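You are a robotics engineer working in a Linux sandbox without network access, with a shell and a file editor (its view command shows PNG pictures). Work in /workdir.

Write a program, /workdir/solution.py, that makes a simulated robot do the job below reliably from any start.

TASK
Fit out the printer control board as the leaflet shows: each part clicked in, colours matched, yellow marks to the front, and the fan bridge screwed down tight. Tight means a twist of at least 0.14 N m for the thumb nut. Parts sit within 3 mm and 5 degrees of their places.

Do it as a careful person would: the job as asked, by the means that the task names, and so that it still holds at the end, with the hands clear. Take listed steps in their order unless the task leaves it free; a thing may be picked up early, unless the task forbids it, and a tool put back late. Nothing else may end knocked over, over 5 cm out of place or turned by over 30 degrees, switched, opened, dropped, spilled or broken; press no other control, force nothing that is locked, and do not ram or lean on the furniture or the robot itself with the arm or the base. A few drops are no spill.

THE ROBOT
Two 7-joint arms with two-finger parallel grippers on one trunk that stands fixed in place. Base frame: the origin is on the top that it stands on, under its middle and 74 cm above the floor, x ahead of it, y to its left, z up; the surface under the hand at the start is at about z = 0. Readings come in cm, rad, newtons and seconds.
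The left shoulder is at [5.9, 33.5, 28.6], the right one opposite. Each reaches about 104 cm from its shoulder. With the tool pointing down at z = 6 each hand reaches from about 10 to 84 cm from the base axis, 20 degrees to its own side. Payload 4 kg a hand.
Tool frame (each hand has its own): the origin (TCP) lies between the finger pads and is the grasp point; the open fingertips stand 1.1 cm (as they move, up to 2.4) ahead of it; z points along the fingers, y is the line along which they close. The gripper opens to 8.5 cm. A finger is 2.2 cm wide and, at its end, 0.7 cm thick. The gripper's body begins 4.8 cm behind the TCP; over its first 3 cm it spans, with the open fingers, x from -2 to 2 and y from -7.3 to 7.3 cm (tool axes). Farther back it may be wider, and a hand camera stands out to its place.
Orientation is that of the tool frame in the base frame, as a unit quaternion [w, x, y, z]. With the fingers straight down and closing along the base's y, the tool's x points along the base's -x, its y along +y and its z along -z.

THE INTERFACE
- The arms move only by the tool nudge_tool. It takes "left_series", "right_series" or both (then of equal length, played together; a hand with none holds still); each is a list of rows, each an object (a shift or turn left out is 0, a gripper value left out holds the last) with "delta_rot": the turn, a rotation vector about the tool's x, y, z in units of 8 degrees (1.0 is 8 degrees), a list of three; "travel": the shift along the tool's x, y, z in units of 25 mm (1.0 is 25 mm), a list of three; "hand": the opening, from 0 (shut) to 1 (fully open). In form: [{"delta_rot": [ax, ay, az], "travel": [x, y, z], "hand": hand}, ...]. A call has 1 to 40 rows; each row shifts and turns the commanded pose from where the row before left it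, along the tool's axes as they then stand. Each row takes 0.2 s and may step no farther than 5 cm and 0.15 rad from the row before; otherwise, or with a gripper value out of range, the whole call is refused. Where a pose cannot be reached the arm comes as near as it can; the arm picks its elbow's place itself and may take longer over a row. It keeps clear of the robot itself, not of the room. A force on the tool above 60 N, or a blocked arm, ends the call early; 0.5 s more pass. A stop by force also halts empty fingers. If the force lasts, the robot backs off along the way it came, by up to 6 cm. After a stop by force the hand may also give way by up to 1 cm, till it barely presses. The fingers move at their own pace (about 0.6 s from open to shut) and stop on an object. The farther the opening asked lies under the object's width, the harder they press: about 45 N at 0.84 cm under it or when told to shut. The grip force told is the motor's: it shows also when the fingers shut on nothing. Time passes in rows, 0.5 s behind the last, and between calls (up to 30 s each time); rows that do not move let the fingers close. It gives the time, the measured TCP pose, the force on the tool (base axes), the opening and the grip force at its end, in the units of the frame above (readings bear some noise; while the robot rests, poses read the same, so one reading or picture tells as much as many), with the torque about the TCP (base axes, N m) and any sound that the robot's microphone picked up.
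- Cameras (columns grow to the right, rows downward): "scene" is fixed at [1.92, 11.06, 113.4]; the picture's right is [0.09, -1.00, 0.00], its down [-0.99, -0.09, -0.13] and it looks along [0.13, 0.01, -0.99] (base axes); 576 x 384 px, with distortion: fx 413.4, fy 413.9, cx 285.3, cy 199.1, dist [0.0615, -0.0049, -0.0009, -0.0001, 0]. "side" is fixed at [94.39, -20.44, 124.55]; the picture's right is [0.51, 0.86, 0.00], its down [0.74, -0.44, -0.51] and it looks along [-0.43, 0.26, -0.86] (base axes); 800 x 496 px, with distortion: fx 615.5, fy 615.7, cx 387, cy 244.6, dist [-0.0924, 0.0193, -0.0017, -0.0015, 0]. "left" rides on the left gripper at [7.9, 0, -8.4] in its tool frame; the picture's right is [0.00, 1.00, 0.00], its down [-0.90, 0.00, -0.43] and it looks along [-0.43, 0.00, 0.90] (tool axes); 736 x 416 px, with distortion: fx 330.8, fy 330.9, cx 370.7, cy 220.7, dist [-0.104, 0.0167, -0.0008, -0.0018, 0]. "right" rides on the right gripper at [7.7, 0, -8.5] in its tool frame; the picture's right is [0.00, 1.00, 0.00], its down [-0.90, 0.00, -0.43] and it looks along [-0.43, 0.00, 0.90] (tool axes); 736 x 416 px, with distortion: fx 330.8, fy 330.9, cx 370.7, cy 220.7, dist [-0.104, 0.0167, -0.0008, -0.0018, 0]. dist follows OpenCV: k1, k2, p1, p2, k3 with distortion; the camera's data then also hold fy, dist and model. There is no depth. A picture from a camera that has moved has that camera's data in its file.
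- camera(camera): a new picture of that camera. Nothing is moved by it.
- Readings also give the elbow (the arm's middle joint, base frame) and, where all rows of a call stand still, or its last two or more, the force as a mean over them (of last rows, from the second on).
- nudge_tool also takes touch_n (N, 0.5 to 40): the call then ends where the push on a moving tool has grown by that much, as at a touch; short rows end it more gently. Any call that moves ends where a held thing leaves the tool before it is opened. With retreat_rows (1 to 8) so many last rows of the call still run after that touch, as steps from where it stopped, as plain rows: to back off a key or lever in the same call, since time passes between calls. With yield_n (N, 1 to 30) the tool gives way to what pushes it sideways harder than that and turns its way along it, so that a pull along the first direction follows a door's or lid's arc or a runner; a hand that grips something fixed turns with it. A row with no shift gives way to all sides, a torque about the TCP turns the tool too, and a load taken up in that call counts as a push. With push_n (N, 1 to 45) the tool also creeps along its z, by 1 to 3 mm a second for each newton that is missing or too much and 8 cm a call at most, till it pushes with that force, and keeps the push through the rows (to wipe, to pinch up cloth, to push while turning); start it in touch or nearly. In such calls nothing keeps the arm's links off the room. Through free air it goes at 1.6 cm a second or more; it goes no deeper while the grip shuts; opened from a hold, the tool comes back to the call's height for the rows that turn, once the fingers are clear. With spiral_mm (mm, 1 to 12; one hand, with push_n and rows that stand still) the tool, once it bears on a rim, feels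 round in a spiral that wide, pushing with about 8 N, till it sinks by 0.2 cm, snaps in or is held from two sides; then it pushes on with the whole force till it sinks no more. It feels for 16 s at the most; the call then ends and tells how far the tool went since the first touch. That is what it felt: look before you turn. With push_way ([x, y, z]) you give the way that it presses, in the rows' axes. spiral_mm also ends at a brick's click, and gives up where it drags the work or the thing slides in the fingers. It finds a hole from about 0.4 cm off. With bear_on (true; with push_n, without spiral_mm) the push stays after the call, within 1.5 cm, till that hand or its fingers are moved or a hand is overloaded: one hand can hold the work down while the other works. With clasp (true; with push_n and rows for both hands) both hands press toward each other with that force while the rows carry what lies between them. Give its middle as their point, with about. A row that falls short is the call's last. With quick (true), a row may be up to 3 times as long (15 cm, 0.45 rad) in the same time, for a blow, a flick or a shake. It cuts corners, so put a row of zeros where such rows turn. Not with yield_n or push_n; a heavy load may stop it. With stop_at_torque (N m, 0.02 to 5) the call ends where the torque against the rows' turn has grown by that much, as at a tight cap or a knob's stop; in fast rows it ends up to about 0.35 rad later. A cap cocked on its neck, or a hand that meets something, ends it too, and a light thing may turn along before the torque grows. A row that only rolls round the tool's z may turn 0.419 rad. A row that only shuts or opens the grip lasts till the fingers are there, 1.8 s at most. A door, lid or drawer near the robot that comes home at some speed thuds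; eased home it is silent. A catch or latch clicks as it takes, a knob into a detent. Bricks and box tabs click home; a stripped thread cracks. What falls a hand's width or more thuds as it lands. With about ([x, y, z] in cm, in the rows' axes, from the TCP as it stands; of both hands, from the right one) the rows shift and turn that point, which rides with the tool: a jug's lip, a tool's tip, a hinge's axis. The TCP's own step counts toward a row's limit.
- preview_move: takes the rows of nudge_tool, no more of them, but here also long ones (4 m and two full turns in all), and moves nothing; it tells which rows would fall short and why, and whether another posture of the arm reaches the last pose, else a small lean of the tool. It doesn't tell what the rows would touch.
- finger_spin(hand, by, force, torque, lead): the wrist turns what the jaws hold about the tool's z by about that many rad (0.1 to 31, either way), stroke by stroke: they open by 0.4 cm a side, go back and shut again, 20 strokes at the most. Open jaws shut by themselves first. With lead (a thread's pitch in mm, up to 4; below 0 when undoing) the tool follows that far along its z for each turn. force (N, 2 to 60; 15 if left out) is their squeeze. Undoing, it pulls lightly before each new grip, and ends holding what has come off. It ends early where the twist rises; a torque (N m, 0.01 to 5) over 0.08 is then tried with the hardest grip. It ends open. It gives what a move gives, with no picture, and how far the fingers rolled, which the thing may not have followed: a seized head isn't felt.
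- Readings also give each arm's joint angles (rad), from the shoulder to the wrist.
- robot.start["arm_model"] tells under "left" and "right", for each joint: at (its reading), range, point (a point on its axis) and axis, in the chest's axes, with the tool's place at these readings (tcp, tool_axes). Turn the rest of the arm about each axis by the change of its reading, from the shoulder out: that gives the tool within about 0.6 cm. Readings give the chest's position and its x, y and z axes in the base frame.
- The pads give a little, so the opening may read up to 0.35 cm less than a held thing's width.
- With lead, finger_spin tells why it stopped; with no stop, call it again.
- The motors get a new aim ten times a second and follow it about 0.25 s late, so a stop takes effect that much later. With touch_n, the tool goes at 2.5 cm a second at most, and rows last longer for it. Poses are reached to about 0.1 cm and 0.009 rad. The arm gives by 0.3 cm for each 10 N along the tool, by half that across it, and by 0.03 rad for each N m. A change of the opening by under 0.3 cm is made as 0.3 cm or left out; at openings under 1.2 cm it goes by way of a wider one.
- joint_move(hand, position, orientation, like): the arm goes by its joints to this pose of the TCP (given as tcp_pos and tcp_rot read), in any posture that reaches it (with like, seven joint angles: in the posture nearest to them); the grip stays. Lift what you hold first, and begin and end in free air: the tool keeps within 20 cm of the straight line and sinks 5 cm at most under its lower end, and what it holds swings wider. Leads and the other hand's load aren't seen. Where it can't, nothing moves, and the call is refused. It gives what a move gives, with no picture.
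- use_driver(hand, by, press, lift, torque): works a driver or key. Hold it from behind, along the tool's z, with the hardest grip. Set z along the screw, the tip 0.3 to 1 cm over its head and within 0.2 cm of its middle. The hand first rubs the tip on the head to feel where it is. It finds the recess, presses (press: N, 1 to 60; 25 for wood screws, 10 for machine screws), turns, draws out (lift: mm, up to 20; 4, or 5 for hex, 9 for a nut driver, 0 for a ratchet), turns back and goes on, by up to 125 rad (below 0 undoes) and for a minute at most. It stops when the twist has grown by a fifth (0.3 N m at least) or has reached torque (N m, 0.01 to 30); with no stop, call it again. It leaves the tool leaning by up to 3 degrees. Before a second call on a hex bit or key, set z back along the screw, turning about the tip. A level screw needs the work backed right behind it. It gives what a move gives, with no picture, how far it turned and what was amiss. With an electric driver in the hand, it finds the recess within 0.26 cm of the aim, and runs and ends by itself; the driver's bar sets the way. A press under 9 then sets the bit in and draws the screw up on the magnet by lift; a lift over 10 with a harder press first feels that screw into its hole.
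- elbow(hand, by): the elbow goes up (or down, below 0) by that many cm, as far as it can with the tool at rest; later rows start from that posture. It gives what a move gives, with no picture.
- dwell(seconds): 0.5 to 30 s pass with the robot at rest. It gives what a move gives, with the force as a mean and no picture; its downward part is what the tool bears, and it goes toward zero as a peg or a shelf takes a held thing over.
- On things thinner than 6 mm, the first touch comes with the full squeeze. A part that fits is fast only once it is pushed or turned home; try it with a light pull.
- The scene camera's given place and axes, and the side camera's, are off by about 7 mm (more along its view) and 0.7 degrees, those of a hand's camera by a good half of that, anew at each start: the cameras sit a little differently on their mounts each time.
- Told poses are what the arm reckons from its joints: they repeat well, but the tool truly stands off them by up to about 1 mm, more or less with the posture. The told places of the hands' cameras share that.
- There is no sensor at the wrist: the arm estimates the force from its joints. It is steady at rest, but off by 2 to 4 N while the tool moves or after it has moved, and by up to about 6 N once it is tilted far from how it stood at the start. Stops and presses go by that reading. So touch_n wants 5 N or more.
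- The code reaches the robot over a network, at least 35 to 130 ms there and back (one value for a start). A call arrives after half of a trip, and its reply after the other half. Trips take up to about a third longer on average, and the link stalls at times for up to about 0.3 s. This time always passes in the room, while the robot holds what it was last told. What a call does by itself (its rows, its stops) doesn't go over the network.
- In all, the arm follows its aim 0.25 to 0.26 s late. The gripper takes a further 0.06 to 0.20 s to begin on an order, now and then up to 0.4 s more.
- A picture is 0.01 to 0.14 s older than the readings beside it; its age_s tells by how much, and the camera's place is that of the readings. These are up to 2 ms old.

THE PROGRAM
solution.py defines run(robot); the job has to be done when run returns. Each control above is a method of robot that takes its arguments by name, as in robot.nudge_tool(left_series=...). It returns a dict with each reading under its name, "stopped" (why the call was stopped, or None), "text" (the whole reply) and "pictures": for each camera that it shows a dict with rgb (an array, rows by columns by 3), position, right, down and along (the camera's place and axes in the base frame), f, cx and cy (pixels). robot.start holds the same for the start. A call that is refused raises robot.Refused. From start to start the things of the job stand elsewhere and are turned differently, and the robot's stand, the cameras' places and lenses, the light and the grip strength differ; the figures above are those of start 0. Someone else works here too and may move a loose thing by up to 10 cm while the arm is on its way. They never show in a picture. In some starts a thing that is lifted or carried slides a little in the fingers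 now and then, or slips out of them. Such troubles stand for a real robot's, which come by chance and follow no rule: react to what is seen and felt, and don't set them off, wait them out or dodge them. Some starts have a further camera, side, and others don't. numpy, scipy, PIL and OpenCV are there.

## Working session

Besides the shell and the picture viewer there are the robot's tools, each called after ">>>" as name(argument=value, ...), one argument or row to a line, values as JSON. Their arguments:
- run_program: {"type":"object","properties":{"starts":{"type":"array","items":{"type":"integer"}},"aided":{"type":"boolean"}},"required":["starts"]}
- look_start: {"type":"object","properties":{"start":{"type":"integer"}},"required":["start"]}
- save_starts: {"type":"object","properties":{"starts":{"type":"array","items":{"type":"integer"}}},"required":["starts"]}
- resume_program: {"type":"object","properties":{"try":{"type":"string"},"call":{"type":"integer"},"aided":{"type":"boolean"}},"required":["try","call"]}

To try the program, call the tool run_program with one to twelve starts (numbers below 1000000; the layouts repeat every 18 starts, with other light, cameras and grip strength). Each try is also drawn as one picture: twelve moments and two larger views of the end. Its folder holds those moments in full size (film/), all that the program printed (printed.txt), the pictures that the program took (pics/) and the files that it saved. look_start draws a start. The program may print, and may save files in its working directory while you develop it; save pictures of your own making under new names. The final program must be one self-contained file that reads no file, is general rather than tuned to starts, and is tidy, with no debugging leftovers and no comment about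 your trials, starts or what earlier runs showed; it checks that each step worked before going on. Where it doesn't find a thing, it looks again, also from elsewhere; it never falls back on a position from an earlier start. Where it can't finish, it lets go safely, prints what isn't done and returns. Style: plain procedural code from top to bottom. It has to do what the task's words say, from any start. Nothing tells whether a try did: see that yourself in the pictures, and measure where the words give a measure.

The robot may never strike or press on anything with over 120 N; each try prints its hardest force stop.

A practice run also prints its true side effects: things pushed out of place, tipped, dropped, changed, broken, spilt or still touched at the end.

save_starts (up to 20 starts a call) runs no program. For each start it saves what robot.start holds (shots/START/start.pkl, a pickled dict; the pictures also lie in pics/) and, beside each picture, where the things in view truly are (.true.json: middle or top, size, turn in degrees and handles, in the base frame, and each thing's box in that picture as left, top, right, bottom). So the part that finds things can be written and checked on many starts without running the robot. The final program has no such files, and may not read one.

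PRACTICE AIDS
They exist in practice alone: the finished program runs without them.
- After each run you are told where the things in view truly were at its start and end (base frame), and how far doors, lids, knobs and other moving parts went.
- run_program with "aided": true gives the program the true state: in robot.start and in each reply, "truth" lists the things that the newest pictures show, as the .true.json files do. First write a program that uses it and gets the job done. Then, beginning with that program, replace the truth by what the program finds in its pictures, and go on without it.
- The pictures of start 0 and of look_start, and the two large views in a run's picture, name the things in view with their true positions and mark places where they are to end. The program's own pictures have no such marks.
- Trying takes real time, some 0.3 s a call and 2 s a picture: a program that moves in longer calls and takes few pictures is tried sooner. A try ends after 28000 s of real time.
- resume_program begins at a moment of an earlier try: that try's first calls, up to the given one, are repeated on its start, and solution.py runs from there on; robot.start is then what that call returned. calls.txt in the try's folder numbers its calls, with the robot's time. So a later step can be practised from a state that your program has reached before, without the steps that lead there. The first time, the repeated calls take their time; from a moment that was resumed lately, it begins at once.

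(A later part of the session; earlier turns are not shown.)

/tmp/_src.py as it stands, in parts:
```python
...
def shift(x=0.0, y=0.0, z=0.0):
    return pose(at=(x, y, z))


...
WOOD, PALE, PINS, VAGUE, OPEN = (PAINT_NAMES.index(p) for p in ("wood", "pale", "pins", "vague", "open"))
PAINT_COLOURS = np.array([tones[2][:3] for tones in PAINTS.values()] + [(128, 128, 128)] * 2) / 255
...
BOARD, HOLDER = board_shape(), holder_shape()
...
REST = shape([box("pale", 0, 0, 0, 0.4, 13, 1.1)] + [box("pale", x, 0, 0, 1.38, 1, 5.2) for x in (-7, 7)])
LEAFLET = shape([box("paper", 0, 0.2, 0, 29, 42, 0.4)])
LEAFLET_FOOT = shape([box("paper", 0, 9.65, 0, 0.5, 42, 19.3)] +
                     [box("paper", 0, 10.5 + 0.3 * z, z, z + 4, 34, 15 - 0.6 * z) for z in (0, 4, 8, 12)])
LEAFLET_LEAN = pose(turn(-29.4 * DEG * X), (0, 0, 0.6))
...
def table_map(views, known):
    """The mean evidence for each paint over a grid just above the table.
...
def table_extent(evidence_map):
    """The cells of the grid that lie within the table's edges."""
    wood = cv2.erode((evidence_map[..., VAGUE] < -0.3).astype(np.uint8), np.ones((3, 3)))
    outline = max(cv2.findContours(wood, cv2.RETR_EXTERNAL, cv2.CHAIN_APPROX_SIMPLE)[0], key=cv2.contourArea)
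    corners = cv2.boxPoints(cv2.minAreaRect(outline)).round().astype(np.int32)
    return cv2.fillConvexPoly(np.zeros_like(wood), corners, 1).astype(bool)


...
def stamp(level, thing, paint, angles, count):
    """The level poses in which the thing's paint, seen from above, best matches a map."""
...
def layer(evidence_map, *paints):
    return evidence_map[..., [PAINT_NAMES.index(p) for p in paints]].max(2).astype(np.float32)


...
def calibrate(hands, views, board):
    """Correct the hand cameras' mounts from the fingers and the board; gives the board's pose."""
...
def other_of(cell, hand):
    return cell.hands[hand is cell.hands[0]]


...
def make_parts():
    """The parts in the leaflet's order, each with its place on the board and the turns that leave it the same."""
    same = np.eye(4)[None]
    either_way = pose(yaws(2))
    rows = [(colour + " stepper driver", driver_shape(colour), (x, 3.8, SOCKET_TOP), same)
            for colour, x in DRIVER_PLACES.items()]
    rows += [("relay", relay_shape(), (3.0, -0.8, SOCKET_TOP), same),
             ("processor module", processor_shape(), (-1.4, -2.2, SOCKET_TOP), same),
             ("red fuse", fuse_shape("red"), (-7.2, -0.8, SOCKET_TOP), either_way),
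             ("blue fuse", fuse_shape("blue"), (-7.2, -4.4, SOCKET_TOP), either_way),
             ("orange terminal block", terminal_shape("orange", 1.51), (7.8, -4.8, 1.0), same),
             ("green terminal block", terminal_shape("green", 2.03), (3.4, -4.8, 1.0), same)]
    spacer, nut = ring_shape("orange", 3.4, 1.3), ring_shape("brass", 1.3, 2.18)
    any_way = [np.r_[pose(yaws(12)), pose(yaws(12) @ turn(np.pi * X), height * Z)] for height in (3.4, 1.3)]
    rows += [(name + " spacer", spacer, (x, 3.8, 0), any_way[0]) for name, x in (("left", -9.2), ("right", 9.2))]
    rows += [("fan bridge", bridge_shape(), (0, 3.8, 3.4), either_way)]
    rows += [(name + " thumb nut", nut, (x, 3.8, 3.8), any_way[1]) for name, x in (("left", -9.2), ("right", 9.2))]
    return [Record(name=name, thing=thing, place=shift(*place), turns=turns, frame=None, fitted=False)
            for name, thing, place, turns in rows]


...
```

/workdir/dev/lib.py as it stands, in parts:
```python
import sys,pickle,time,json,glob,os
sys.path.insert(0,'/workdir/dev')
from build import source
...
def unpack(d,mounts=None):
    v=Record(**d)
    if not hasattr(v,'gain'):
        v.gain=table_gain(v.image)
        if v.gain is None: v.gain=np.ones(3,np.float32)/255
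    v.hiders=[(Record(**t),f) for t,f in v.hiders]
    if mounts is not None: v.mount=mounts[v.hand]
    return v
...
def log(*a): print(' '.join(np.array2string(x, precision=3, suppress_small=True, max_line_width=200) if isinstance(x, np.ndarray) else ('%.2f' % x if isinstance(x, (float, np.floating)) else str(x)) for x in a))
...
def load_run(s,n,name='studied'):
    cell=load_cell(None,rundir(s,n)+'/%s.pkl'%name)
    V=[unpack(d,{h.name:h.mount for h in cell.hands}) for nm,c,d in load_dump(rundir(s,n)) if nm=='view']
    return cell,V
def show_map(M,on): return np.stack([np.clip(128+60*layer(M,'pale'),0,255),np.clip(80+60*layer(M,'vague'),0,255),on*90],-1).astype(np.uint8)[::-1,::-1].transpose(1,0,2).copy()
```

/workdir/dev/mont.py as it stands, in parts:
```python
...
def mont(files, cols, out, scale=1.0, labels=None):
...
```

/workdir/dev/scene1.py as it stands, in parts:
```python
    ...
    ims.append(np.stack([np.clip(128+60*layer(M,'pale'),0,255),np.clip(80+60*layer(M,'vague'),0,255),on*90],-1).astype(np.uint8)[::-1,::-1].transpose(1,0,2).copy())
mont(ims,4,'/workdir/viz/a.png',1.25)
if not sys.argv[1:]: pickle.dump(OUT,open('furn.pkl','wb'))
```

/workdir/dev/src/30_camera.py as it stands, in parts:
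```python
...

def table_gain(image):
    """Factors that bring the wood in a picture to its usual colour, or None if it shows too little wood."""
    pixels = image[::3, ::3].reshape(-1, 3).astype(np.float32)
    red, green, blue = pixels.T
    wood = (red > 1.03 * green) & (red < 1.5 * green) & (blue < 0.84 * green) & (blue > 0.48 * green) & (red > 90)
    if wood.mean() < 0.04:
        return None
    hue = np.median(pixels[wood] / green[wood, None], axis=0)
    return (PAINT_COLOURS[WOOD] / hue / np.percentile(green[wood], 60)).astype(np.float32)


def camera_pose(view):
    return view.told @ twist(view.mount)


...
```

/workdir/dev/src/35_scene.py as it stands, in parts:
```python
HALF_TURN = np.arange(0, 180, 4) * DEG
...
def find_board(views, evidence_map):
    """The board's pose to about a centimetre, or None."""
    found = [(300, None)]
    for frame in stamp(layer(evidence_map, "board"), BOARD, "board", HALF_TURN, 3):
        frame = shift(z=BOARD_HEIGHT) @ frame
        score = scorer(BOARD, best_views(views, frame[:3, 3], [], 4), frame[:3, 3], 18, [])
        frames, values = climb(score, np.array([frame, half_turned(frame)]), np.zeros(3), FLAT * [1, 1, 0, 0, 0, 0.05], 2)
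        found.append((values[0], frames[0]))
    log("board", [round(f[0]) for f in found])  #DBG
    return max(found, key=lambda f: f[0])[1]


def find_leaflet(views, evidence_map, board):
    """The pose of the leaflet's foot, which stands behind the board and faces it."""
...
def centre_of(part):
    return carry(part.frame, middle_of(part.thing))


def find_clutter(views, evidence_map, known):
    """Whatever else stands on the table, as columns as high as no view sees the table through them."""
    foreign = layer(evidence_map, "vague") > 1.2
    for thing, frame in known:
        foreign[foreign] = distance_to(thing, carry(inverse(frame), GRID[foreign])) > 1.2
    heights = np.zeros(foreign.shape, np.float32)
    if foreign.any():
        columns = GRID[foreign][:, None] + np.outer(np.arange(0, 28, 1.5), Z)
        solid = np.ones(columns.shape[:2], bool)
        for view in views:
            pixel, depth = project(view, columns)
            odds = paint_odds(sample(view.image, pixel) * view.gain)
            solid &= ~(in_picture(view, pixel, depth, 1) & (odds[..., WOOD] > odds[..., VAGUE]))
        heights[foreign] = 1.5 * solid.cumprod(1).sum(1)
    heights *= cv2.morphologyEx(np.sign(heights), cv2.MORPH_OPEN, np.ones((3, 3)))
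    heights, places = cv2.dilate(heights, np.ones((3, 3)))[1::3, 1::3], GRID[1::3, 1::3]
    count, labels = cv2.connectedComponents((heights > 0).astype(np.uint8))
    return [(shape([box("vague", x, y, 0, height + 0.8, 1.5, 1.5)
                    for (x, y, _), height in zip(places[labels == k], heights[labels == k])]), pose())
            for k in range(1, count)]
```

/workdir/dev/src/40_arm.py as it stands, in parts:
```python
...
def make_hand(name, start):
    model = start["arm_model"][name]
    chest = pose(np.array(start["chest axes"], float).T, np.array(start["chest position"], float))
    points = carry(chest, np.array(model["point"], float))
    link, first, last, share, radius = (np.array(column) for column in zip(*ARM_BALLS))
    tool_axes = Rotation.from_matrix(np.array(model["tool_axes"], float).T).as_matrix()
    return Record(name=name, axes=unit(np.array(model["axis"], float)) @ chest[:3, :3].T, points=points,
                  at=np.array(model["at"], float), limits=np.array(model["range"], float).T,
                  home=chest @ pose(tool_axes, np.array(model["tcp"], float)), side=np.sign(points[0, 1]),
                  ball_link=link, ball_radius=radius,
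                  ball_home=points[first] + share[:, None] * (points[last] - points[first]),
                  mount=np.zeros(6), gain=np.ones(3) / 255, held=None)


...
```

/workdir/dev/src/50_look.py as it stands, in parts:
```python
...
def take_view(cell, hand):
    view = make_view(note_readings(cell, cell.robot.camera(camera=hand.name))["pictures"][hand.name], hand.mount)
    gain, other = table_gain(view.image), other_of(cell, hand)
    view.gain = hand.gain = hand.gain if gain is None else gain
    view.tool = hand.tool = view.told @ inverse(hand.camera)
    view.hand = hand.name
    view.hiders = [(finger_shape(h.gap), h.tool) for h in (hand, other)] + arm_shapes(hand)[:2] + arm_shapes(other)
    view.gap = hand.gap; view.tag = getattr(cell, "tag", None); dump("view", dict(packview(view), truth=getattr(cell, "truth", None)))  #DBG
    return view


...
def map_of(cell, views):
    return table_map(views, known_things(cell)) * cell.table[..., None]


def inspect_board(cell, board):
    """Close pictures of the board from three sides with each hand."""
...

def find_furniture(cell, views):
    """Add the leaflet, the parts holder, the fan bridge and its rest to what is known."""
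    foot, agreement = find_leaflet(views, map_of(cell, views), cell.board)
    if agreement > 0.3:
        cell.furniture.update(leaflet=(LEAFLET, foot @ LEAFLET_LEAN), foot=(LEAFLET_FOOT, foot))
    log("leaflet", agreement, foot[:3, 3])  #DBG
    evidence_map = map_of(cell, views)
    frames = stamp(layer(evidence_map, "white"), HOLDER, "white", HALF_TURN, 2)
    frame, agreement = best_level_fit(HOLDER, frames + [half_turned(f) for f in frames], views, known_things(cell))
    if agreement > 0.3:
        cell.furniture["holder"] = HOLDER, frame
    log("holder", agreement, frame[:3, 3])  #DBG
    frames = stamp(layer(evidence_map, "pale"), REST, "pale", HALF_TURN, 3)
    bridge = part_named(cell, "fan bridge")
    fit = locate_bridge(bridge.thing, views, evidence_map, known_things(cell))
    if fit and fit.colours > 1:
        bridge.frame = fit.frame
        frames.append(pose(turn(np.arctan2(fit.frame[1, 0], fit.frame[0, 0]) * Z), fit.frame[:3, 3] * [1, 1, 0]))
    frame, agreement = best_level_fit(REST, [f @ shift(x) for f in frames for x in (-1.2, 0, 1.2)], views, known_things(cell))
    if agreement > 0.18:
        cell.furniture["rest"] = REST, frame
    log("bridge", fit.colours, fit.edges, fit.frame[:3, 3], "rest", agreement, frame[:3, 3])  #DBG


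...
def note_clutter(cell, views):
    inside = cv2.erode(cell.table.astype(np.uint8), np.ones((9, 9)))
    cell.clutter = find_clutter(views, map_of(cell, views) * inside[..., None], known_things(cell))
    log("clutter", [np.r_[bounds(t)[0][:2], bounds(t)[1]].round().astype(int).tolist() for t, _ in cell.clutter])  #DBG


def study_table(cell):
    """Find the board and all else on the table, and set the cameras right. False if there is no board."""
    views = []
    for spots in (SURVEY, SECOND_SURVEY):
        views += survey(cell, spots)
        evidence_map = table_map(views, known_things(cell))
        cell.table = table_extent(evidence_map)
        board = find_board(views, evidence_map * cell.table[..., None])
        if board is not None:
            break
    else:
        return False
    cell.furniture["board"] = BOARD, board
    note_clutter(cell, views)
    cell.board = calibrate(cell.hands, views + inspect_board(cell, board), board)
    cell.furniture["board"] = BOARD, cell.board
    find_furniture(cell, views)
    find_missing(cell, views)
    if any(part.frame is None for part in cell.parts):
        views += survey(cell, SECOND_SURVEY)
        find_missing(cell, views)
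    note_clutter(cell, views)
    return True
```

```bash
cd /workdir/dev; python3 - <<'EOF'
s=open('src/30_camera.py').read()
a=s.index('def table_gain'); b=s.index('def camera_pose')
s=s[:a]+'''def table_gain(image, usual, tolerance):
    """Factors that bring the wood in a picture to its true colour; the usual ones if it shows too little wood."""
    tint = np.log((image[::3, ::3].reshape(-1, 3) + 0.5) * usual / PAINT_COLOURS[WOOD])
    wood = tint[(np.abs(tint - tint[:, 1:2]).max(1) < tolerance) & (tint[:, 1] > -0.7)]
    if len(wood) < 0.06 * len(tint):
        return usual.astype(np.float32)
    return (usual / np.exp(np.median(wood - wood[:, 1:2], 0) + np.percentile(wood[:, 1], 60))).astype(np.float32)


'''+s[b:]
open('src/30_camera.py','w').write(s)
s=open('src/40_arm.py').read()
s=s.replace("gain=np.ones(3) / 255","gains=[]")
open('src/40_arm.py','w').write(s)
s=open('src/50_look.py').read()
s=s.replace('''    gain, other = table_gain(view.image), other_of(cell, hand)
    view.gain = hand.gain = hand.gain if gain is None else gain
''','''    usual = np.median(hand.gains, 0) if hand.gains else table_gain(view.image, np.ones(3) / 255, 0.2)
    view.gain, other = table_gain(view.image, usual, 0.09), other_of(cell, hand)
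    hand.gains.append(view.gain)
''')
s=s.replace('''def find_furniture(cell, views):
    """Add the leaflet, the parts holder, the fan bridge and its rest to what is known."""
    foot, agreement = find_leaflet(views, map_of(cell, views), cell.board)
    if agreement > 0.3:
        cell.furniture.update(leaflet=(LEAFLET, foot @ LEAFLET_LEAN), foot=(LEAFLET_FOOT, foot))
    log("leaflet", agreement, foot[:3, 3])  #DBG
    evidence_map = map_of(cell, views)
''','''def find_furniture(cell, views, evidence_map):
    """Add the leaflet, the parts holder, the fan bridge and its rest to what is known."""
    foot, agreement = find_leaflet(views, evidence_map, cell.board)
    cell.furniture.update(leaflet=(LEAFLET, foot @ LEAFLET_LEAN), foot=(LEAFLET_FOOT, foot))
    log("leaflet", agreement, foot[:3, 3])  #DBG
''')
s=s.replace('''    cell.furniture["board"] = BOARD, board
    note_clutter(cell, views)
    cell.board = calibrate(cell.hands, views + inspect_board(cell, board), board)
    cell.furniture["board"] = BOARD, cell.board
    find_furniture(cell, views)
''','''    cell.furniture["board"] = BOARD, board
    note_clutter(cell, views)
    foot = find_leaflet(views, evidence_map, board)[0]
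    cell.clutter += [(LEAFLET, foot @ shift(y=-2) @ LEAFLET_LEAN), (LEAFLET_FOOT, foot)]
    cell.board = calibrate(cell.hands, views + inspect_board(cell, board), board)
    cell.furniture["board"] = BOARD, cell.board
    find_furniture(cell, views, map_of(cell, views))
''')
s=s.replace('''    frames = stamp(layer(evidence_map, "pale"), REST, "pale", HALF_TURN, 3)
''','''    frames = stamp(layer(evidence_map, "pale"), REST, "pale", HALF_TURN, 2)
''')
open('src/50_look.py','w').write(s)
s=open('src/35_scene.py').read()
s=s.replace('foreign = layer(evidence_map, "vague") > 1.2','foreign = layer(evidence_map, "vague") > 0.5').replace("(odds[..., WOOD] > odds[..., VAGUE]))","(odds[..., WOOD] > 2 * odds[..., VAGUE]))")
s=s.replace("found = [(300, None)]","found = [(100, None)]")
open('src/35_scene.py','w').write(s)
s=open('lib.py').read()
s=s.replace("""        v.gain=table_gain(v.image)
        if v.gain is None: v.gain=np.ones(3,np.float32)/255
""","""        v.gain=table_gain(v.image,table_gain(v.image,np.ones(3)/255,.2),.09)
""")
open('lib.py','w').write(s)
EOF
cat > /tmp/a.py <<'EOF'
import sys; sys.path.insert(0,'/workdir/dev')
from lib import *
ims=[]
for s in (48,49,50,51,52,53,54):
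    cell,V=load_run(s,'010'); S=[v for v in V if v.tag=='survey'][:10]; G={'left':[],'right':[]}
    for v in S:
        g=G[v.hand]; usual=np.median(g,0) if g else table_gain(v.image,np.ones(3)/255,.2); v.gain=table_gain(v.image,usual,.09); g.append(v.gain)
    t=time.time(); M=table_map(S,[cell.furniture[k] for k in('trunk','mast')]); print(time.time()-t, find_board(S,M*table_extent(M)[...,None])[:3,3])
    if s==50: cell.parts=[]; [cell.furniture.pop(k) for k in('leaflet','foot')]
    note_clutter(cell,S); im=show_map(M,cell.table); im=cv2.resize(im,None,fx=1.5,fy=1.5)
    def px(p): return int((86-p[1])*3),int((70-p[0])*3)
    for t,_ in cell.clutter:
        for m,h in zip(t.middle,t.half): cv2.circle(im,px(m),1,(0,0,255) if h[2]>6 else (0,255,255),-1)
    for p in cell.parts:
        if p.frame is not None: cv2.putText(im,p.name[:1]+p.name.split()[-1][:2],px(centre_of(p)),0,.35,(255,255,255),1)
    ims.append(im)
mont(ims,3,'/workdir/viz/a.png')
EOF
python3 /tmp/a.py; cd ../runs; for s in 48 49 51 52 53 54; do tail -16 010_start$s/log.txt | cut -c12- | tr '\n' ';' | sed 's/ stepper driver//g; s/ terminal block//g; s/  */ /g'; echo; done
```

```text
board [100, 566, -145, 0]
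0.7158522605895996 [30.359 19.075  1.6  ]
clutter [[27, 71, 32, 77, 8], [36, 71, 41, 77, 8], [27, 80, 32, 85, 7], [35, 80, 41, 86, 8]]
board [100, 552, 34, 16]
0.6364884376525879 [25.534 19.019  1.6  ]
clutter [[23, 71, 27, 77, 7], [30, 71, 36, 77, 8], [23, 80, 27, 85, 7], [30, 80, 36, 85, 7]]
board [100, 487, -177, -75]
0.6474363803863525 [34.894 13.512  1.6  ]
clutter [[24, -26, 27, -23, 2], [30, -23, 69, 17, 29], [-4, -20, -1, -17, 5], [12, -20, 15, -17, 4], [-3, -11, 0, -8, 4], [26, -7, 29, -4, 4], [33, 28, 36, 31, 4], [57, 28, 60, 31, 2], [50, 31, 54, 34, 2], [48, 83, 51, 86, 29]]
board [100, 497, -27, -6]
0.4848670959472656 [35.222 -6.157  1.6  ]
clutter [[32, 47, 38, 52, 7], [41, 47, 45, 52, 7], [32, 55, 38, 61, 7], [41, 55, 45, 61, 7], [-4, 61, 17, 86, 29], [20, 62, 26, 86, 13], [32, 65, 44, 86, 16]]
board [100, 573, -137, 0]
0.48819661140441895 [30.583 19.01   1.6  ]
clutter [[27, 71, 33, 77, 10], [36, 71, 41, 77, 8], [27, 80, 33, 85, 7], [36, 80, 41, 86, 8]]
board [100, 499, -3, -119]
0.4894876480102539 [25.13  18.933  1.6  ]
clutter [[23, 71, 27, 77, 7], [30, 71, 36, 77, 10], [23, 80, 27, 85, 7], [30, 80, 36, 85, 7]]
board [100, 581, -99, -10]
0.48843955993652344 [35.207 14.136  1.6  ]
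clutter [[32, 67, 38, 73, 8], [41, 67, 45, 71, 8], [32, 74, 38, 80, 8], [41, 74, 45, 80, 8], [-3, 80, 17, 86, 29], [20, 82, 23, 86, 29]]
 red [20.58 49.4 0.71] 103.09; blue [23.85 41.37 0.71] 103.09; white [11.16 17.86 0.71] 103.09; relay [34.18 35.09 0.79] 90.00; processor module [13.05 26.34 0.64] 0.00; red fuse [41.69 10.24 0.21] 86.68; blue fuse [20.19 31.13 0.21] 86.68; orange [31.26 6.51 1.35] 90.00; green [26.94 -3.95 1.17] 109.56; left spacer [15.21 8.11 1.71] 0.53; right spacer [ 15.14 -17.39 1.71] 0.53; fan bridge [ 40.72 -19.47 1.61] 10.03; left thumb nut [41.4 5.06 0.65] 0.23; right thumb nut [55.22 -7.44 0.65] 0.23; saved studied calls 0; cpu 67.72;
 red [10.72 11.19 0.71] 103.09; blue [ 7.95 41.37 0.37] 101.94; white [29.78 49.79 0.71] 103.09; relay [14.16 27.57 0.79] 90.00; processor module [24.02 40.38 0.64] 0.00; red fuse [ 28.75 -25.79 0.21] 86.68; blue fuse [17.9 20.5 0.21] 86.68; orange [26.2 3.69 0.75] 90.00; green [42.59 -5.68 0.7 ] 90.00; left spacer [ 2.07 -11.74 1.71] 0.53; right spacer [ 13.03 -15.63 2.29] 0.53; fan bridge [34.66 6.5 1.63] 4.78; left thumb nut [ 30.78 -20.03 0.65] 0.23; right thumb nut [ 3.28 -15.57 0.65] 0.23; saved studied calls 0; cpu 65.22;
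 red [45.39 10.4 0.71] 103.09; blue [21.61 25.95 0.71] 103.09; white [36.56 34.93 0.71] 103.09; relay [15.89 6.63 0.79] 90.00; processor module [40.56 26.27 0.64] 0.00; red fuse [ 39.9 -41.07 0.21] 86.68; blue fuse [ 25.11 -10.48 0.21] 86.68; orange [ 32.55 -50.78 0.7 ] 90.00; green [ 31.63 -30.65 1.28] 90.00; left spacer [ 17.67 -35.38 1.71] 0.53; right spacer [ 40.07 -30.65 1.71] 0.53; fan bridge [ 59.09 -29.63 1.05] 1.46; left thumb nut [ 41.37 -55.34 0.65] 0.23; right thumb nut [ 40.06 -22.74 0.65] 0.23; saved studied calls 0; cpu 58.74;
 red [30.11 36.18 0.71] 103.09; blue [18.66 34.98 0.71] 103.09; white [16.66 16.46 0.71] 103.09; relay [15.36 44.49 0.79] 90.00; processor module [14.52 25.51 0.64] 0.00; red fuse [38.81 7.9 0.21] 86.68; blue fuse [10.27 12.13 0.21] 86.68; orange [27.36 -8.87 1.28] 90.00; green [ 20.08 -13.4 0.7 ] 90.00; left spacer [41.23 19.31 1.71] 0.53; right spacer [24.61 -4.68 2.29] 0.53; fan bridge [49.35 -9.06 2.19] 0.61; left thumb nut [25.88 3.64 0.65] 0.23; right thumb nut [ 28.4 -18.19 1.5 ] 113.02; saved studied calls 0; cpu 60.61;
 red [ 5.45 19.12 0.8 ] 106.97; blue [31.8 51.78 0.71] 103.09; white [12.29 64.24 0.71] 103.09; relay [14.77 26.96 0.79] 90.00; processor module [22.67 37.82 0.64] 0.00; red fuse [ 9.84 -1.54 0.21] 86.68; blue fuse [ 14.91 -11.37 0.21] 86.68; orange [10.95 -8.95 0.7 ] 90.00; green [10.44 15.05 0.7 ] 90.00; left spacer [39.44 -2.85 1.71] 0.53; right spacer [36.48 22.57 1.71] 0.53; fan bridge [ 37.85 -11.13 0.93] 2.07; left thumb nut [14.78 11.09 0.65] 0.23; right thumb nut [ 38.18 -19.73 0.65] 0.23; saved studied calls 0; cpu 61.69;
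 red [22.51 31.34 0.71] 103.09; blue [23.54 53.41 0.71] 103.09; white [42.21 58.69 0.71] 103.09; relay [19.28 37.36 0.79] 90.00; processor module [43.03 34.37 0.64] 0.00; red fuse [41.24 -5.74 0.21] 86.68; blue fuse [24.13 10.37 0.21] 86.68; orange [21.5 4.87 0.7 ] 90.00; green [20.15 -7.32 0.7 ] 90.00; left spacer [ 9.94 -9.06 1.71] 0.53; right spacer [ 35.57 -29.72 1.71] 0.53; fan bridge [ 51.74 -19.75 0.98] 1.53; left thumb nut [ 12.16 -16.14 0.65] 0.23; right thumb nut [ 28.38 -19.08 1.58] 112.64; saved studied calls 0; cpu 61.46;
```

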